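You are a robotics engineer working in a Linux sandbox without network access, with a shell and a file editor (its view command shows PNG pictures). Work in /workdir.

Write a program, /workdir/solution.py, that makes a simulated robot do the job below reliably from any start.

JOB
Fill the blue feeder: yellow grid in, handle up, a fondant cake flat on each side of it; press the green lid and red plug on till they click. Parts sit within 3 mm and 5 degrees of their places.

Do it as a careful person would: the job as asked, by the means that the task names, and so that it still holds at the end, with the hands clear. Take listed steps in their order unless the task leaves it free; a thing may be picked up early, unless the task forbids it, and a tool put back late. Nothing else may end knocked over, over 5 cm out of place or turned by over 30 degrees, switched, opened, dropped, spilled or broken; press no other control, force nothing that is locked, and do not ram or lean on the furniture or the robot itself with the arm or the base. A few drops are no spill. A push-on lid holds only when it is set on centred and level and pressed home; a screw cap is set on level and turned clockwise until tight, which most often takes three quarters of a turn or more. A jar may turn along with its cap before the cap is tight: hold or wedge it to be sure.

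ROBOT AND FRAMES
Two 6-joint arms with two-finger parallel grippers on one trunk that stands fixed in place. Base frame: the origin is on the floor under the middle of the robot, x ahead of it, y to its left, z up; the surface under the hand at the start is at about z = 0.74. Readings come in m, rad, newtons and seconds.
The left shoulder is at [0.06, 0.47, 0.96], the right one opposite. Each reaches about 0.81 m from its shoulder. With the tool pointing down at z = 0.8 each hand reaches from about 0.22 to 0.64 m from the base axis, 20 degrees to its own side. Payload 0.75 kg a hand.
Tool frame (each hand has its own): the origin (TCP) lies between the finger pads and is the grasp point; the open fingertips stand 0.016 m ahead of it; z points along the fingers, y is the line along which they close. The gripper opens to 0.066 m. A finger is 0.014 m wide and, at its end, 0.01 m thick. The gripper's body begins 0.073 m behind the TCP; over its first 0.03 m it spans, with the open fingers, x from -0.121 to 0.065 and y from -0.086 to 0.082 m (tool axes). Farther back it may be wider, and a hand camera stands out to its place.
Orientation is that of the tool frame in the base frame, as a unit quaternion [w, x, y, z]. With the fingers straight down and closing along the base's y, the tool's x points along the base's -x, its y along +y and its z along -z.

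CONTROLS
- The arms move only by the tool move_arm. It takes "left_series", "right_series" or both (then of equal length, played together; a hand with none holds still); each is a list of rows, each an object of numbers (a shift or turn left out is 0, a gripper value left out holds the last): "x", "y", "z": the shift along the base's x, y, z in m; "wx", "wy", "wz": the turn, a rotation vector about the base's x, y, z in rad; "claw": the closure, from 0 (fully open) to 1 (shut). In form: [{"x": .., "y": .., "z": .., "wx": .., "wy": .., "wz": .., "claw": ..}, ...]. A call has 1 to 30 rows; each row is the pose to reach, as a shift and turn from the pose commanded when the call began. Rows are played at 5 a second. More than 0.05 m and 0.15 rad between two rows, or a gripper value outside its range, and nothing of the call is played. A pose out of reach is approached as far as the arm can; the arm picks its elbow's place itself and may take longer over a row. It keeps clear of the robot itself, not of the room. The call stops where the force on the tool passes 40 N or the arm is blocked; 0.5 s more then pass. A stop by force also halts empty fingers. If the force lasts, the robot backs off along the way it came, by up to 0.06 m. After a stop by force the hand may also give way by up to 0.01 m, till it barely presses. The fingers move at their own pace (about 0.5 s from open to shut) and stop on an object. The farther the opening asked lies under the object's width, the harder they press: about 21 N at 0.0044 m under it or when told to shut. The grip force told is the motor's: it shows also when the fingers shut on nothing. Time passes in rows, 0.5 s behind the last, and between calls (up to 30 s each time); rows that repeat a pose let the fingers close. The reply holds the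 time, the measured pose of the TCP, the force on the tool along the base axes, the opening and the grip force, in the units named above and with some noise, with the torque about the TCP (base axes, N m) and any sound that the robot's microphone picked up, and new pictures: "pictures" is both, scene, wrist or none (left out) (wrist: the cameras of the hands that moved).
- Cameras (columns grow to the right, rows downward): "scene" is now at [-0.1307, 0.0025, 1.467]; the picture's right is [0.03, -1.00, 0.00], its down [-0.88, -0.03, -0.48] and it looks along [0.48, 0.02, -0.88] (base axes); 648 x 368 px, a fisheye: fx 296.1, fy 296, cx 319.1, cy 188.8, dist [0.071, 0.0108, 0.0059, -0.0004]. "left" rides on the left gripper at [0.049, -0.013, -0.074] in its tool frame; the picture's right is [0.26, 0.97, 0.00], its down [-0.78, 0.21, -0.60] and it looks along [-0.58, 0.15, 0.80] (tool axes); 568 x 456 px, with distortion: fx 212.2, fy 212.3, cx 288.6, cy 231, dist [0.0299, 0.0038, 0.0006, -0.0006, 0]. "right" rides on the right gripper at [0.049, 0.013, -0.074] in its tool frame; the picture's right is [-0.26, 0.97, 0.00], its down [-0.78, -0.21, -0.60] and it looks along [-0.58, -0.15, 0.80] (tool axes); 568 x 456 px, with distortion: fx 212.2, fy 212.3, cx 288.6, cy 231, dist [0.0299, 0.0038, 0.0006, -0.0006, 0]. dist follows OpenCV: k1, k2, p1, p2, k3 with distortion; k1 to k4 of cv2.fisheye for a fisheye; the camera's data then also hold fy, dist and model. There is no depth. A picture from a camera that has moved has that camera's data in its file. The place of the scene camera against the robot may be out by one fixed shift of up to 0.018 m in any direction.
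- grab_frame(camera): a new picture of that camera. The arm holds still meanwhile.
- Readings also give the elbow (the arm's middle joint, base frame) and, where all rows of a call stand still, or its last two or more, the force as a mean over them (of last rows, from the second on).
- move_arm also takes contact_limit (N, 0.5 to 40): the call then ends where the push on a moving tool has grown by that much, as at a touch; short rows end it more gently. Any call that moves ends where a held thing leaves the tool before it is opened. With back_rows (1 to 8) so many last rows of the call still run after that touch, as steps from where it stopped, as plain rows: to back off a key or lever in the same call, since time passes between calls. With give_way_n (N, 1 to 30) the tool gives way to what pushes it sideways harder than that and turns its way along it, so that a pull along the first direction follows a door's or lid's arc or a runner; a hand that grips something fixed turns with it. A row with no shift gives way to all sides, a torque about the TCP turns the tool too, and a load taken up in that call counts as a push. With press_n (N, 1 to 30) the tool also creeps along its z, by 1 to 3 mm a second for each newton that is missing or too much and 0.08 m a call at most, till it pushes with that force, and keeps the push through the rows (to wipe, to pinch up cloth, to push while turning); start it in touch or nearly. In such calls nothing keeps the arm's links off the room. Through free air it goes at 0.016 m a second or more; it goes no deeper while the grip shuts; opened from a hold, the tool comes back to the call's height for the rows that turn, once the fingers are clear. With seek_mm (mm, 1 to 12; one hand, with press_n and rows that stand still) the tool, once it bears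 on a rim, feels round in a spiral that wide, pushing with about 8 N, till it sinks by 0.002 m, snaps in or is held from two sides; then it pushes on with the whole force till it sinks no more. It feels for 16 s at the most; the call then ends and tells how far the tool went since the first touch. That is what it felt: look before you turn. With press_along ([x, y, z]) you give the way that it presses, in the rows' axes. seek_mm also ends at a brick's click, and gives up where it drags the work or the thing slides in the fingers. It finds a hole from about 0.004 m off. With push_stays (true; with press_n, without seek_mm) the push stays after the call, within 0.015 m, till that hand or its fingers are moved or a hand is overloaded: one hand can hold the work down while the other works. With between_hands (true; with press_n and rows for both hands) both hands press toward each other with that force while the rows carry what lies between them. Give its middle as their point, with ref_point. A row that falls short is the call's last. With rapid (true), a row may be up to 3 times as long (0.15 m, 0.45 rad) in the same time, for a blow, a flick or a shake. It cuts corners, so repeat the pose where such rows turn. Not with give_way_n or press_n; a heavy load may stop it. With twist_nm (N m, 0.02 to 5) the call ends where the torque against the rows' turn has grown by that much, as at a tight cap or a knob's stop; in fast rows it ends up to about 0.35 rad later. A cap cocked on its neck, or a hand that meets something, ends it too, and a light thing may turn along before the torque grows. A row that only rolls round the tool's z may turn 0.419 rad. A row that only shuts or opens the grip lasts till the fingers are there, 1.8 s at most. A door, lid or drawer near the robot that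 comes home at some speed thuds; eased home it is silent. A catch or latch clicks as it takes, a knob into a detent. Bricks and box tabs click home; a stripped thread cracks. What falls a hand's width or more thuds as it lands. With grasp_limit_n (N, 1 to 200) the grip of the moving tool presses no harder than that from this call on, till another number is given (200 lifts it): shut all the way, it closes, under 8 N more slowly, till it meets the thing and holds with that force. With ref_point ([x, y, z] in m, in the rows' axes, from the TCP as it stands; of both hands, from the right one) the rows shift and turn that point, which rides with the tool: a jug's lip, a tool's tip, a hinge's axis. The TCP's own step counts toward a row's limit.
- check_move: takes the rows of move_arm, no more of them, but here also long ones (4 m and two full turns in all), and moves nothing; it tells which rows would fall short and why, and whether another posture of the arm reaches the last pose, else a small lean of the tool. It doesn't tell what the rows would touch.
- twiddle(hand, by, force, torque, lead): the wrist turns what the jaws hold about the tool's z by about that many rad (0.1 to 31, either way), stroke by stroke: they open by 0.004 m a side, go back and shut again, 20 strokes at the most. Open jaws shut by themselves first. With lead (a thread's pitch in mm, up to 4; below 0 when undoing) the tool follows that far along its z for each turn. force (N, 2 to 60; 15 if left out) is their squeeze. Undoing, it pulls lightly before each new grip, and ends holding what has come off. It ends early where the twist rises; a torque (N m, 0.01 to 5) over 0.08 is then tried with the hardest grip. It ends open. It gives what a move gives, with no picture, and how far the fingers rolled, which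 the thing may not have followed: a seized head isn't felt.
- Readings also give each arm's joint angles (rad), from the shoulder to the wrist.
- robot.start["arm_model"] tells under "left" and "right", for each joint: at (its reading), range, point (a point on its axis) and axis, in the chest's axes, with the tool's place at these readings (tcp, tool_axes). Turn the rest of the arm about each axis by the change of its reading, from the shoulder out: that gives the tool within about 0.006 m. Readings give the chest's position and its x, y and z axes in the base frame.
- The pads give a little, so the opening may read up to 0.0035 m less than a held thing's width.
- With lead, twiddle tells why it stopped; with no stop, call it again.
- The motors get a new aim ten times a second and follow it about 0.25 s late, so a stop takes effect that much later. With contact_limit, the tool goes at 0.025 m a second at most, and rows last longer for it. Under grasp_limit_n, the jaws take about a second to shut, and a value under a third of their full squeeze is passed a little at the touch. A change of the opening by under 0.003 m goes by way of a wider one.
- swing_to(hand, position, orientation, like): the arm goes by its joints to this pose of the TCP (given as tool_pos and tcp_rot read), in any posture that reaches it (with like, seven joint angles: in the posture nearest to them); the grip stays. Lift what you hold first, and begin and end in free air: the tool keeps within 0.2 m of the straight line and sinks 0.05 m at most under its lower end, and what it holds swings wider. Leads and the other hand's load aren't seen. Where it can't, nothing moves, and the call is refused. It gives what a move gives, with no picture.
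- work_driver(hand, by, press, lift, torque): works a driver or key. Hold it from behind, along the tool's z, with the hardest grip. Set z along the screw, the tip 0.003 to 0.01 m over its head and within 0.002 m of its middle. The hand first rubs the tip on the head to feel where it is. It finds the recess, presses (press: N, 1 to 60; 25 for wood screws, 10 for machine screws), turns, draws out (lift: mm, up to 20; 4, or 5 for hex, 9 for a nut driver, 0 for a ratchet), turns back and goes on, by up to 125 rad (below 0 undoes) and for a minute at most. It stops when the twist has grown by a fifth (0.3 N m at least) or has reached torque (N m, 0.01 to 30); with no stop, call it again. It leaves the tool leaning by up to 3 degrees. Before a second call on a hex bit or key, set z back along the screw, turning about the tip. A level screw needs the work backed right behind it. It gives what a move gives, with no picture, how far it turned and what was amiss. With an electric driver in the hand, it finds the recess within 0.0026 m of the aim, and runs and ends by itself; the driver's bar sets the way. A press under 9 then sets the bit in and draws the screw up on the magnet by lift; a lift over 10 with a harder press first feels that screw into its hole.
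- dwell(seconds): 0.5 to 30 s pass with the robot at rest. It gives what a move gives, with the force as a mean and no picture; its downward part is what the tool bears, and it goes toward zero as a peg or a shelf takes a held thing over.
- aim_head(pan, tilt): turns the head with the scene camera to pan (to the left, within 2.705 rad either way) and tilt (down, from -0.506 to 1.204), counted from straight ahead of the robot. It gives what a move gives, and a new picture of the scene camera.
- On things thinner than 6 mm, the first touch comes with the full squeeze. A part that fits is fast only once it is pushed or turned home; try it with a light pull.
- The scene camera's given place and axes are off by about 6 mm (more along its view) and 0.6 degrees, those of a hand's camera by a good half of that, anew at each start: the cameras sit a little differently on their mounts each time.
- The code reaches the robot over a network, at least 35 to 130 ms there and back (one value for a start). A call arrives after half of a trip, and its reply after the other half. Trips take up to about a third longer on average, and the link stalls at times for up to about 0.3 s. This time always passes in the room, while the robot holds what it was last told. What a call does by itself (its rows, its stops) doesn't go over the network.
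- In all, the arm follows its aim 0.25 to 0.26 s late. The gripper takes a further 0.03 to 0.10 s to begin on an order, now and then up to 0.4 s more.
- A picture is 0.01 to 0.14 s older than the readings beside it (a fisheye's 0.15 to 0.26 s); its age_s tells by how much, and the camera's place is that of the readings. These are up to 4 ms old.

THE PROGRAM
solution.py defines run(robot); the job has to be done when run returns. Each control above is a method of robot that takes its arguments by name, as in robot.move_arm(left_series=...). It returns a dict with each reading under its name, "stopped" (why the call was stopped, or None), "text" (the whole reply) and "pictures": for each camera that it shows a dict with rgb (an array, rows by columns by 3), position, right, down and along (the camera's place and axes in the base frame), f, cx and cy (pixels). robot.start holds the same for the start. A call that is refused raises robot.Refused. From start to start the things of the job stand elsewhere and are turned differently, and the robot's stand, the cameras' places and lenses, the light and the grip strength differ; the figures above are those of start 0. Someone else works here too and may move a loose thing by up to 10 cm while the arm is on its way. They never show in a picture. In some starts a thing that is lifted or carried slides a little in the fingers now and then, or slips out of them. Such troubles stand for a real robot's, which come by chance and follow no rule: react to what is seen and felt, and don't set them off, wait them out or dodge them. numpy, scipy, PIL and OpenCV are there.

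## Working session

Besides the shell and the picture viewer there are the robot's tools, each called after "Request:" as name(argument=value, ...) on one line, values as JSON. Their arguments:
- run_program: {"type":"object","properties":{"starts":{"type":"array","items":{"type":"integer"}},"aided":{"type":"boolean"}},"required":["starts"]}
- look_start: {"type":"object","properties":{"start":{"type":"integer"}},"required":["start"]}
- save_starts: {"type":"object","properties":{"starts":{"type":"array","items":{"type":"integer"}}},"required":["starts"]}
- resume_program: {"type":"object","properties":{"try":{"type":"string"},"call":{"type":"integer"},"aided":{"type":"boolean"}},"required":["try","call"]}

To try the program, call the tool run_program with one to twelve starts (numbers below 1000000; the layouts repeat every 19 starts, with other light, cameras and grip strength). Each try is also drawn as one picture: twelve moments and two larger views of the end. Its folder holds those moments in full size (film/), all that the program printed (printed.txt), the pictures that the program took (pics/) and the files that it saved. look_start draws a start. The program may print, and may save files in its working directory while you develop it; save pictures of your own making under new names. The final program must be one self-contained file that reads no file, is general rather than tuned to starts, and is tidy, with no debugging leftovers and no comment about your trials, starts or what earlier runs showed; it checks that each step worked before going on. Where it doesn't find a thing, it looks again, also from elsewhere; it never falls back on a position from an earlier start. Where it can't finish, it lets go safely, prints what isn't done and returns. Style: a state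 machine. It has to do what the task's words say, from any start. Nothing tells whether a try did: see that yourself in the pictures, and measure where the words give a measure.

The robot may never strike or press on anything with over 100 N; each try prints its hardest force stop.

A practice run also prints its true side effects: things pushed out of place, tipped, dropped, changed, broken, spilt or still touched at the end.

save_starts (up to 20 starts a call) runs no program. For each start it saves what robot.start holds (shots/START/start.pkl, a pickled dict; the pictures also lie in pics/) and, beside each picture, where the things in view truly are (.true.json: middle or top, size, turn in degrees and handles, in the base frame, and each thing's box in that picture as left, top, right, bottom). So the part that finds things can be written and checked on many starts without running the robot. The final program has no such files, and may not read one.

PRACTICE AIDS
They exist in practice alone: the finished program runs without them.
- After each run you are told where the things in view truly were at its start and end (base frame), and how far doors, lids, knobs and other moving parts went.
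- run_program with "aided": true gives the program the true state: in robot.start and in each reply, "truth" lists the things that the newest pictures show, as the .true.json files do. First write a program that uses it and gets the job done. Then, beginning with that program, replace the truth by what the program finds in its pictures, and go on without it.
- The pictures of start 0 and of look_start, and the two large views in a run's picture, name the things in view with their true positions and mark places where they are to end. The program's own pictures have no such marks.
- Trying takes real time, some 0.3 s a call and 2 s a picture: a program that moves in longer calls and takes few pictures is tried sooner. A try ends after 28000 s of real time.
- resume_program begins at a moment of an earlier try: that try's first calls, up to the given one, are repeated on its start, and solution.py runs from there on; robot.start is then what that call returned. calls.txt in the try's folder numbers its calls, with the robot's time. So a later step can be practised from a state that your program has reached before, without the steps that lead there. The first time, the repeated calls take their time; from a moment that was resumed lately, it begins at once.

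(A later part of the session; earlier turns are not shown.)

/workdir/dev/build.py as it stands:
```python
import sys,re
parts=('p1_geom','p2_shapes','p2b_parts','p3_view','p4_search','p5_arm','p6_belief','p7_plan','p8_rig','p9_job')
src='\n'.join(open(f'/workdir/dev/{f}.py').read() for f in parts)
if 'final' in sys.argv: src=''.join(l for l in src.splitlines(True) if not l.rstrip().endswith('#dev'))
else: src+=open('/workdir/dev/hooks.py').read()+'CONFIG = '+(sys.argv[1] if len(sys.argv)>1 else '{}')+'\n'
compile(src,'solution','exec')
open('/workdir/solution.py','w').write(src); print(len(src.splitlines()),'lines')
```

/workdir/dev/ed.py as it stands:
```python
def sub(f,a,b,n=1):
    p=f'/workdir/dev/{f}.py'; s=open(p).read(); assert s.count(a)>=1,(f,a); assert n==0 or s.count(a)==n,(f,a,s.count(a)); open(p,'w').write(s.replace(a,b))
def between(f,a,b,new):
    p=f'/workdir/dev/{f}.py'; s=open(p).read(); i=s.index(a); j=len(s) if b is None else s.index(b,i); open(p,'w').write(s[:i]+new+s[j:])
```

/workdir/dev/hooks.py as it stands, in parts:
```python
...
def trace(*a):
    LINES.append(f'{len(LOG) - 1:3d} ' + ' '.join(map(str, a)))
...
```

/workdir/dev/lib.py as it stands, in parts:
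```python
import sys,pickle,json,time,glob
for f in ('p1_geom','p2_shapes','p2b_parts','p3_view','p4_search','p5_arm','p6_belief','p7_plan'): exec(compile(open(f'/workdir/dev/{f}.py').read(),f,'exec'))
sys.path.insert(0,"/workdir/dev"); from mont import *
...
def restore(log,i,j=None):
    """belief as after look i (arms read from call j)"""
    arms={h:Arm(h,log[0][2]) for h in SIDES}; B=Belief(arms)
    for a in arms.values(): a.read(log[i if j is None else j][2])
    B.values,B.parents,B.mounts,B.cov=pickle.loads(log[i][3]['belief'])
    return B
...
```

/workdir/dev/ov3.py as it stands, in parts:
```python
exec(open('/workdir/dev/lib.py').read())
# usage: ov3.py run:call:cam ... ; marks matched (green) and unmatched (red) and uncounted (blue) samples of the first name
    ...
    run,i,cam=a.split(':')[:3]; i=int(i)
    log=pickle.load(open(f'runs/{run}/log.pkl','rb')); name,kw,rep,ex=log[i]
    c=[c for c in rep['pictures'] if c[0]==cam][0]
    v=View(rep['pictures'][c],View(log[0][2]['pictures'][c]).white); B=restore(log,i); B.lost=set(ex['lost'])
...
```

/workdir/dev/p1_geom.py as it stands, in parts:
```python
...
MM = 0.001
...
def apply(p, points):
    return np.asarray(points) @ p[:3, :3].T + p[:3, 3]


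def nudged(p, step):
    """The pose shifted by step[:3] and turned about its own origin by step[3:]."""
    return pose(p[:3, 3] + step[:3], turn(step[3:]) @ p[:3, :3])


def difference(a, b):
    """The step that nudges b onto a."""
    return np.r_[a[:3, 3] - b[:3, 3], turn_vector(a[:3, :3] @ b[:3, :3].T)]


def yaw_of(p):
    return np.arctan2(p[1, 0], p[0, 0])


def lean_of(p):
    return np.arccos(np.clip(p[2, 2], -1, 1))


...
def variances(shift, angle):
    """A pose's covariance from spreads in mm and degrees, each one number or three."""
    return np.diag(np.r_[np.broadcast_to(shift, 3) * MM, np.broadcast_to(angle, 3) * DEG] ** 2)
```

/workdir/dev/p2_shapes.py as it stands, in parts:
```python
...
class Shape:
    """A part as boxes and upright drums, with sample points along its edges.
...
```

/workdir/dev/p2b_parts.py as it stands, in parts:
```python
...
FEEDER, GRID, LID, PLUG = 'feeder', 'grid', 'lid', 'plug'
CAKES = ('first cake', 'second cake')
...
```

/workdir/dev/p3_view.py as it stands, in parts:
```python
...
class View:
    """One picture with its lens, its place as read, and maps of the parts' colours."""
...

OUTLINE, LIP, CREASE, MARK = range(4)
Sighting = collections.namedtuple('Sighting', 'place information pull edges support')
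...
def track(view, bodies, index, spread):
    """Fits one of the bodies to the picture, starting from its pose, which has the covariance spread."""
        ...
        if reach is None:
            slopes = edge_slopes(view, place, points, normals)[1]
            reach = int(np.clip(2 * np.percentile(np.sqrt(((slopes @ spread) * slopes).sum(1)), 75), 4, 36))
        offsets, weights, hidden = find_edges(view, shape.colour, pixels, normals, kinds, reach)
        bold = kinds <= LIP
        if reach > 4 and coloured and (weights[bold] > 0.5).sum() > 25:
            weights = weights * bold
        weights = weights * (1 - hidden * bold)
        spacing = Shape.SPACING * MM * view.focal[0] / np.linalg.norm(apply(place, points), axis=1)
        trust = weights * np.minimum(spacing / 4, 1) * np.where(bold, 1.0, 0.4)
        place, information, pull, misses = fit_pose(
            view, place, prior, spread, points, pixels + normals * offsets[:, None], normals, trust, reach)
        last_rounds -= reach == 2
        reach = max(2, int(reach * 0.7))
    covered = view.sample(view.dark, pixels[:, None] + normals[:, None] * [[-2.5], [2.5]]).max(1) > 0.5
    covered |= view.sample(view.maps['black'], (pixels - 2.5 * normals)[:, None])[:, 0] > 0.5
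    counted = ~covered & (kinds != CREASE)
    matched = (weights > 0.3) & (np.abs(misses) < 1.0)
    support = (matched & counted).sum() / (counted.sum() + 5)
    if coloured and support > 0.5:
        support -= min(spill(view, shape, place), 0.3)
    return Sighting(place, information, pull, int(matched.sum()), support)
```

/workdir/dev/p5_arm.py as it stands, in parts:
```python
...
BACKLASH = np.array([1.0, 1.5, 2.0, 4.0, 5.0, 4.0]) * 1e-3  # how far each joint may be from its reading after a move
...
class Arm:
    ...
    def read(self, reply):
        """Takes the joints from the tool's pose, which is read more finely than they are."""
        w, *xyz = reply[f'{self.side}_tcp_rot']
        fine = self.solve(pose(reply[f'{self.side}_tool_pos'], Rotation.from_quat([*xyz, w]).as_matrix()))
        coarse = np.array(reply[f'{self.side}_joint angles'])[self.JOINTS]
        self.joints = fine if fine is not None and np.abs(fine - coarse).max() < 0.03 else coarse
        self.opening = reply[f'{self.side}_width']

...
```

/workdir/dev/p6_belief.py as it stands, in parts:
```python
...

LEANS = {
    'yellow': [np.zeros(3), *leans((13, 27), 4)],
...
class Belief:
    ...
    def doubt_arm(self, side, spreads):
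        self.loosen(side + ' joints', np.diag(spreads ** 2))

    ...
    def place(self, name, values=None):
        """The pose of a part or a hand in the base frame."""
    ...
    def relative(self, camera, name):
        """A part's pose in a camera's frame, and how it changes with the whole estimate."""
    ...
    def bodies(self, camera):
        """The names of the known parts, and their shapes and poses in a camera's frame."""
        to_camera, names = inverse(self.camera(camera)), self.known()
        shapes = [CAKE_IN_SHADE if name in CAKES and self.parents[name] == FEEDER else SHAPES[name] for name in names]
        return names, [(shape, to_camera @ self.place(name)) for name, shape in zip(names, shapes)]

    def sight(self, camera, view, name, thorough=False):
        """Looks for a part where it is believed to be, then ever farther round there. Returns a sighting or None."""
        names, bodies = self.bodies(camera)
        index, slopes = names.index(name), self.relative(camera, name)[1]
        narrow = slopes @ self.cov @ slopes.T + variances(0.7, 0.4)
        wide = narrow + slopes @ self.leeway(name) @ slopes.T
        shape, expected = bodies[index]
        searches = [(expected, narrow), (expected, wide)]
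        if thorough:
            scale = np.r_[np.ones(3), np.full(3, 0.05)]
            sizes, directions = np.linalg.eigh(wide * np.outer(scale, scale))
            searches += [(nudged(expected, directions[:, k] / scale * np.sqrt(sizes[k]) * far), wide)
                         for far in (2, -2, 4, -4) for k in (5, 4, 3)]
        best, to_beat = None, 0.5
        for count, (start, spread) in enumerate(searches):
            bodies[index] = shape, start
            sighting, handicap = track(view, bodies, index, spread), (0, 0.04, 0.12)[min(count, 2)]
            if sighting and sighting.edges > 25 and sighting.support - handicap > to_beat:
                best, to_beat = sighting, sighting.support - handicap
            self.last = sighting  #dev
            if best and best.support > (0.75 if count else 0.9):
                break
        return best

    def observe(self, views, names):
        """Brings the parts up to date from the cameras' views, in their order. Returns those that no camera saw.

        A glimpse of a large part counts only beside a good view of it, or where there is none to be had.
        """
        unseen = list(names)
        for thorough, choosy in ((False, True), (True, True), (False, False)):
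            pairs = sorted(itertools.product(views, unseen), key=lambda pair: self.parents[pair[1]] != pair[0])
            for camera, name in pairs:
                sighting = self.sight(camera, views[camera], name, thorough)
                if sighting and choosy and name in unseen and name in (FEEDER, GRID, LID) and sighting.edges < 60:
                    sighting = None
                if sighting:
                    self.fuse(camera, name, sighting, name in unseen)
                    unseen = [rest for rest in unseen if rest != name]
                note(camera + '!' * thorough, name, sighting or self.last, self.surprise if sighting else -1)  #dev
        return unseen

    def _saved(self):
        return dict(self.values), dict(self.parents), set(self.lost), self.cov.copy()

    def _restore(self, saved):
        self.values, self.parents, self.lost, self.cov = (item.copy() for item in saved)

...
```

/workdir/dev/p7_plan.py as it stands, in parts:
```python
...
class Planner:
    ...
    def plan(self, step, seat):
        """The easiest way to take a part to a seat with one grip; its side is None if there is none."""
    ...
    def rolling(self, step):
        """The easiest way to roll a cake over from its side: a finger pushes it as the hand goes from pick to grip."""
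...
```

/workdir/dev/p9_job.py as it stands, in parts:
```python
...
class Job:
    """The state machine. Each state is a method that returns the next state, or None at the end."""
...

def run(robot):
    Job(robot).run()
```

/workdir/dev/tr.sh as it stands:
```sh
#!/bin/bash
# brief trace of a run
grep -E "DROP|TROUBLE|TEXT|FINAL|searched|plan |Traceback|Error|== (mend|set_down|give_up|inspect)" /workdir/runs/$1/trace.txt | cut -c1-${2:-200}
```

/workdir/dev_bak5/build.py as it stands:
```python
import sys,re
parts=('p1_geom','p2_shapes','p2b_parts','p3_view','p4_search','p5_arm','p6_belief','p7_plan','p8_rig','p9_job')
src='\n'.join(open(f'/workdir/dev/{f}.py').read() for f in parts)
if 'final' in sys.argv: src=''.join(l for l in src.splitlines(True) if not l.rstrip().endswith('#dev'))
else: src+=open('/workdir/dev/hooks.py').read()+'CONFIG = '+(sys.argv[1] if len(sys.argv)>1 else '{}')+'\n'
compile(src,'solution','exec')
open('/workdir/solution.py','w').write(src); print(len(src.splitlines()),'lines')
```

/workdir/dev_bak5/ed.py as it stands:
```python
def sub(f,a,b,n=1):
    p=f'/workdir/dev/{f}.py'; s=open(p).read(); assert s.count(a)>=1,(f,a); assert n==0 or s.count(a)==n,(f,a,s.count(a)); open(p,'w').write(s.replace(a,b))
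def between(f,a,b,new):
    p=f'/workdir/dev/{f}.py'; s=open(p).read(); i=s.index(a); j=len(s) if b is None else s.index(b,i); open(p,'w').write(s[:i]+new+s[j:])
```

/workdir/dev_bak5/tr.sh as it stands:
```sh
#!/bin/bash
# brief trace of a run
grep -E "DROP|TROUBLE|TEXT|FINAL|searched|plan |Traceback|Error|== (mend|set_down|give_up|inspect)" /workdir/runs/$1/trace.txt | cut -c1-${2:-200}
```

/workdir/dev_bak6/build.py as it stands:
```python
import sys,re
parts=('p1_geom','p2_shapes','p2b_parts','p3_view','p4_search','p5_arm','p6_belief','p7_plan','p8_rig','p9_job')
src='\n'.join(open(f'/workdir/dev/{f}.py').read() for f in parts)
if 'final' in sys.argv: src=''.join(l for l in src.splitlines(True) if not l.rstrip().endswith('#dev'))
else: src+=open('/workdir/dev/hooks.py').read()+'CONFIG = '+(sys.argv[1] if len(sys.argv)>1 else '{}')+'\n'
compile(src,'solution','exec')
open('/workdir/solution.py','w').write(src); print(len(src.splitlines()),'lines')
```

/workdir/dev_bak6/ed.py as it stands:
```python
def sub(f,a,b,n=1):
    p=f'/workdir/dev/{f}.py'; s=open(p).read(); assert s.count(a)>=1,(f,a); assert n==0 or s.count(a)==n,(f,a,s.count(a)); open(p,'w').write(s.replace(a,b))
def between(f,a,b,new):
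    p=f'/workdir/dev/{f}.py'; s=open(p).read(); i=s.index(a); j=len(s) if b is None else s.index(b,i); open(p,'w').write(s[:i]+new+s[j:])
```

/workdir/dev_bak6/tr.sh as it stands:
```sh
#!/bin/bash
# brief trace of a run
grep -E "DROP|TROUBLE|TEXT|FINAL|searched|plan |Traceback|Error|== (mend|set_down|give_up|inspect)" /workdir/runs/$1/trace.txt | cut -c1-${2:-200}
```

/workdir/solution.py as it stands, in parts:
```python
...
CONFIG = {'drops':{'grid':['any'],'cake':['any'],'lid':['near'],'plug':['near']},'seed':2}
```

View /workdir/my/a.png

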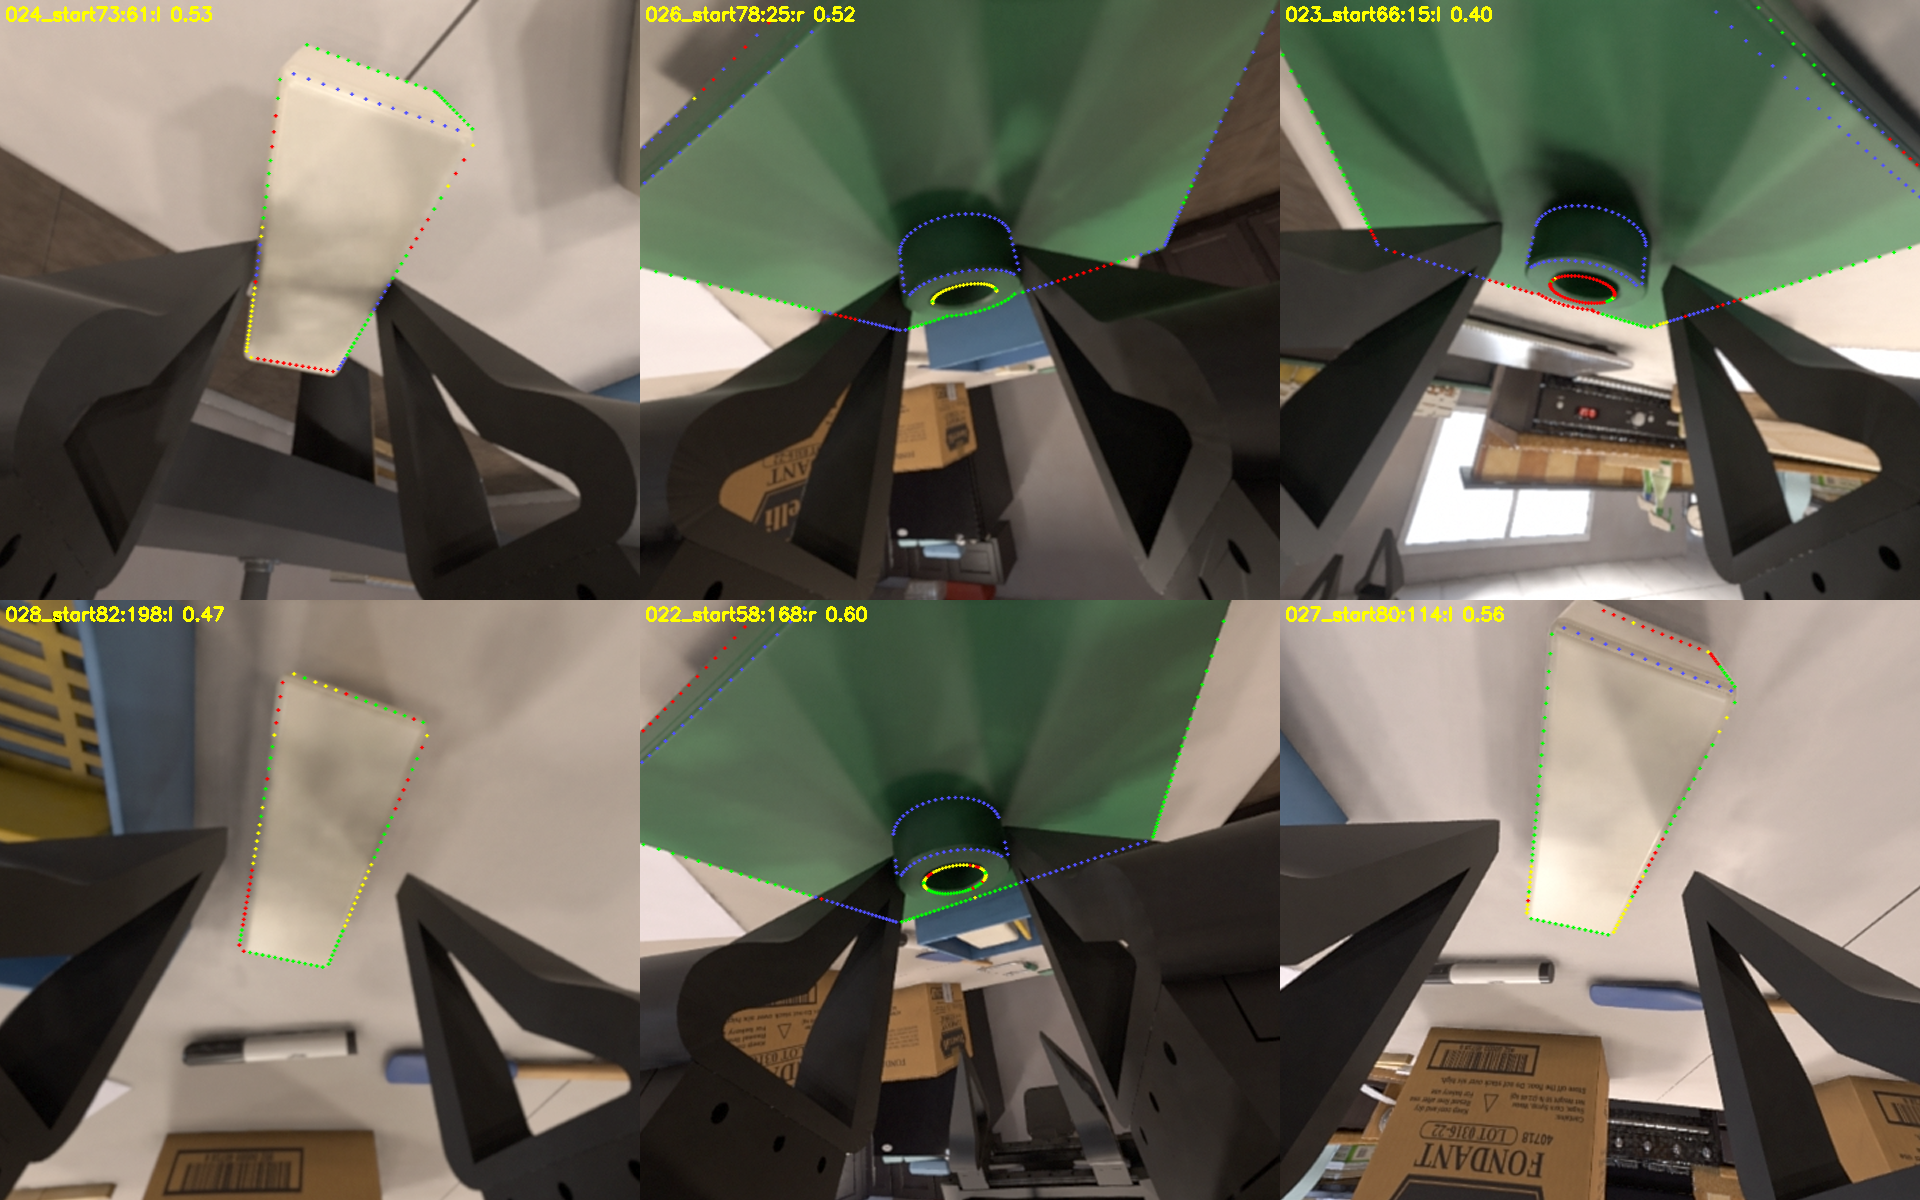

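```bash
cd /workdir && python3 - <<'E'
exec(open('dev/ed.py').read())
sub('p3_view',"""        spacing = Shape.SPACING * MM * view.focal[0] / np.linalg.norm(apply(place, points), axis=1)
        trust = weights * np.minimum(spacing / 4, 1) * np.where(bold, 1.0, 0.4)
""","""        scale = MM * view.focal[0] / np.linalg.norm(apply(place, points), axis=1)
        trust = weights * np.minimum(Shape.SPACING * scale / 4, 1) * np.where(bold, 1.0, 0.4)
""")
sub('p3_view',"(np.abs(misses) < 1.0)","(np.abs(misses) < np.clip(TOL * scale, 1, 2))")
sub('p3_view',"if coloured and support > 0.5:","if coloured and support > 0.3:")
sub('p3_view',"OUTLINE, LIP,","TOL = 0.8\nOUTLINE, LIP,")
sub('p6_belief',"def sight(self, camera, view, name, thorough=False):","def sight(self, camera, view, name, thorough=False, faint=False):")
sub('p6_belief',"best, to_beat = None, 0.5\n","best, to_beat = None, FAINT if faint else 0.5\n")
sub('p6_belief',"searches = [(expected, narrow), (expected, wide)]","searches = [(expected, narrow), (expected, wide)][:2 - faint]")
sub('p6_belief',"""        for thorough, choosy in ((False, True), (True, True), (False, False)):
""","""        for thorough, choosy, faint in ((0, 1, 0), (1, 1, 0), (0, 0, 0), (0, 0, 1)):
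""")
sub('p6_belief',"name, thorough)\n","name, thorough, faint)\n")
sub('p6_belief',"LEANS = {","FAINT = 0.35\nLEANS = {")
E
cat > dev/t20.py <<'E'
exec(open('/workdir/dev/lib.py').read())
# displaced parts: how often is the look wrong?  args: TOL FAINT runs...
def note(*a): pass
TOL,FAINT=float(sys.argv[1]),float(sys.argv[2]); rng=np.random.default_rng(0); R={}; SUP={}
for run in sys.argv[3:]:
    log=pickle.load(open(f'runs/{run}/log.pkl','rb')); whites={c:View(p).white for c,p in log[0][2]['pictures'].items()}
    for i,(n,kw,rep,ex) in enumerate(log):
        if len(ex.get('names',()))!=1 or len(ex['bodies'])!=1 or 'scene' in ex['bodies']: continue
        part=ex['names'][0]; cam=list(ex['bodies'])[0]; B=restore(log,i); B.lost=set(ex['lost'])
        if part in B.lost or part==FEEDER: continue
        v=View(rep['pictures'][cam],whites[cam]); names,bodies=B.bodies(cam)
        s=track(v,bodies,names.index(part),variances(1,1)); SUP.setdefault(part[-4:],[]).append(s.support if s else 0)
        if B.parents[part] is not None or lean_of(B.place(part))>.1: continue
        true=B.relative(cam,part)[0]; saved=B._saved()
        for k in range(2):
            B._restore(saved); d=rng.uniform(.015,.1); a=rng.uniform(0,2*np.pi) if k else yaw_of(B.place(part))+np.pi*rng.integers(2)+rng.normal()*.03
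            B.values[part]=nudged(B.values[part],np.r_[d*np.cos(a),d*np.sin(a),0,0,0,rng.normal()*.2*k]); B.doubt_arm(cam,BACKLASH)
            un=B.observe({cam:v},[part]); e=difference(B.relative(cam,part)[0],true)
            r='unseen' if un else 'right' if np.linalg.norm(e[:3])<.005 else 'WRONG'
            R.setdefault((part[-4:],'any' if k else 'along'),collections.Counter())[r]+=1
for k in sorted(R): print(k,dict(R[k]))
for k in SUP: print(k,len(SUP[k]),np.percentile(SUP[k],[0,5,25,50]))
E
R="024_start73 026_start78 025_start65 024_start74 028_start83 024_start68 022_start58"
(OMP_NUM_THREADS=1 timeout 560 python3 dev/t20.py 0 0.5 $R > /tmp/a.txt &  OMP_NUM_THREADS=1 timeout 560 python3 dev/t20.py 0.8 0.35 $R > /tmp/b.txt; wait); cat /tmp/a.txt; echo; cat /tmp/b.txt
```

```text
('cake', 'along') {'WRONG': 10, 'unseen': 24, 'right': 8}
('cake', 'any') {'unseen': 31, 'right': 8, 'WRONG': 3}
('grid', 'along') {'unseen': 9, 'right': 3, 'WRONG': 7}
('grid', 'any') {'unseen': 12, 'WRONG': 1, 'right': 6}
('lid', 'along') {'right': 10, 'unseen': 18}
('lid', 'any') {'right': 16, 'unseen': 12}
('plug', 'along') {'unseen': 14, 'right': 7}
('plug', 'any') {'unseen': 16, 'right': 5}
grid 25 [0.86 0.91 0.95 0.97]
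cake 56 [0.53 0.63 0.72 0.79]
lid 37 [0.   0.58 0.69 0.74]
plug 28 [0.75 0.8  0.85 0.88]

('cake', 'along') {'WRONG': 16, 'unseen': 18, 'right': 8}
('cake', 'any') {'unseen': 30, 'right': 9, 'WRONG': 3}
('grid', 'along') {'unseen': 9, 'right': 3, 'WRONG': 7}
('grid', 'any') {'unseen': 12, 'WRONG': 1, 'right': 6}
('lid', 'along') {'right': 11, 'unseen': 17}
('lid', 'any') {'right': 16, 'unseen': 12}
('plug', 'along') {'unseen': 14, 'right': 7}
('plug', 'any') {'unseen': 16, 'right': 5}
grid 25 [0.86 0.91 0.95 0.97]
cake 56 [0.57 0.68 0.79 0.84]
lid 37 [0.   0.67 0.75 0.86]
plug 28 [0.75 0.8  0.87 0.91]
```

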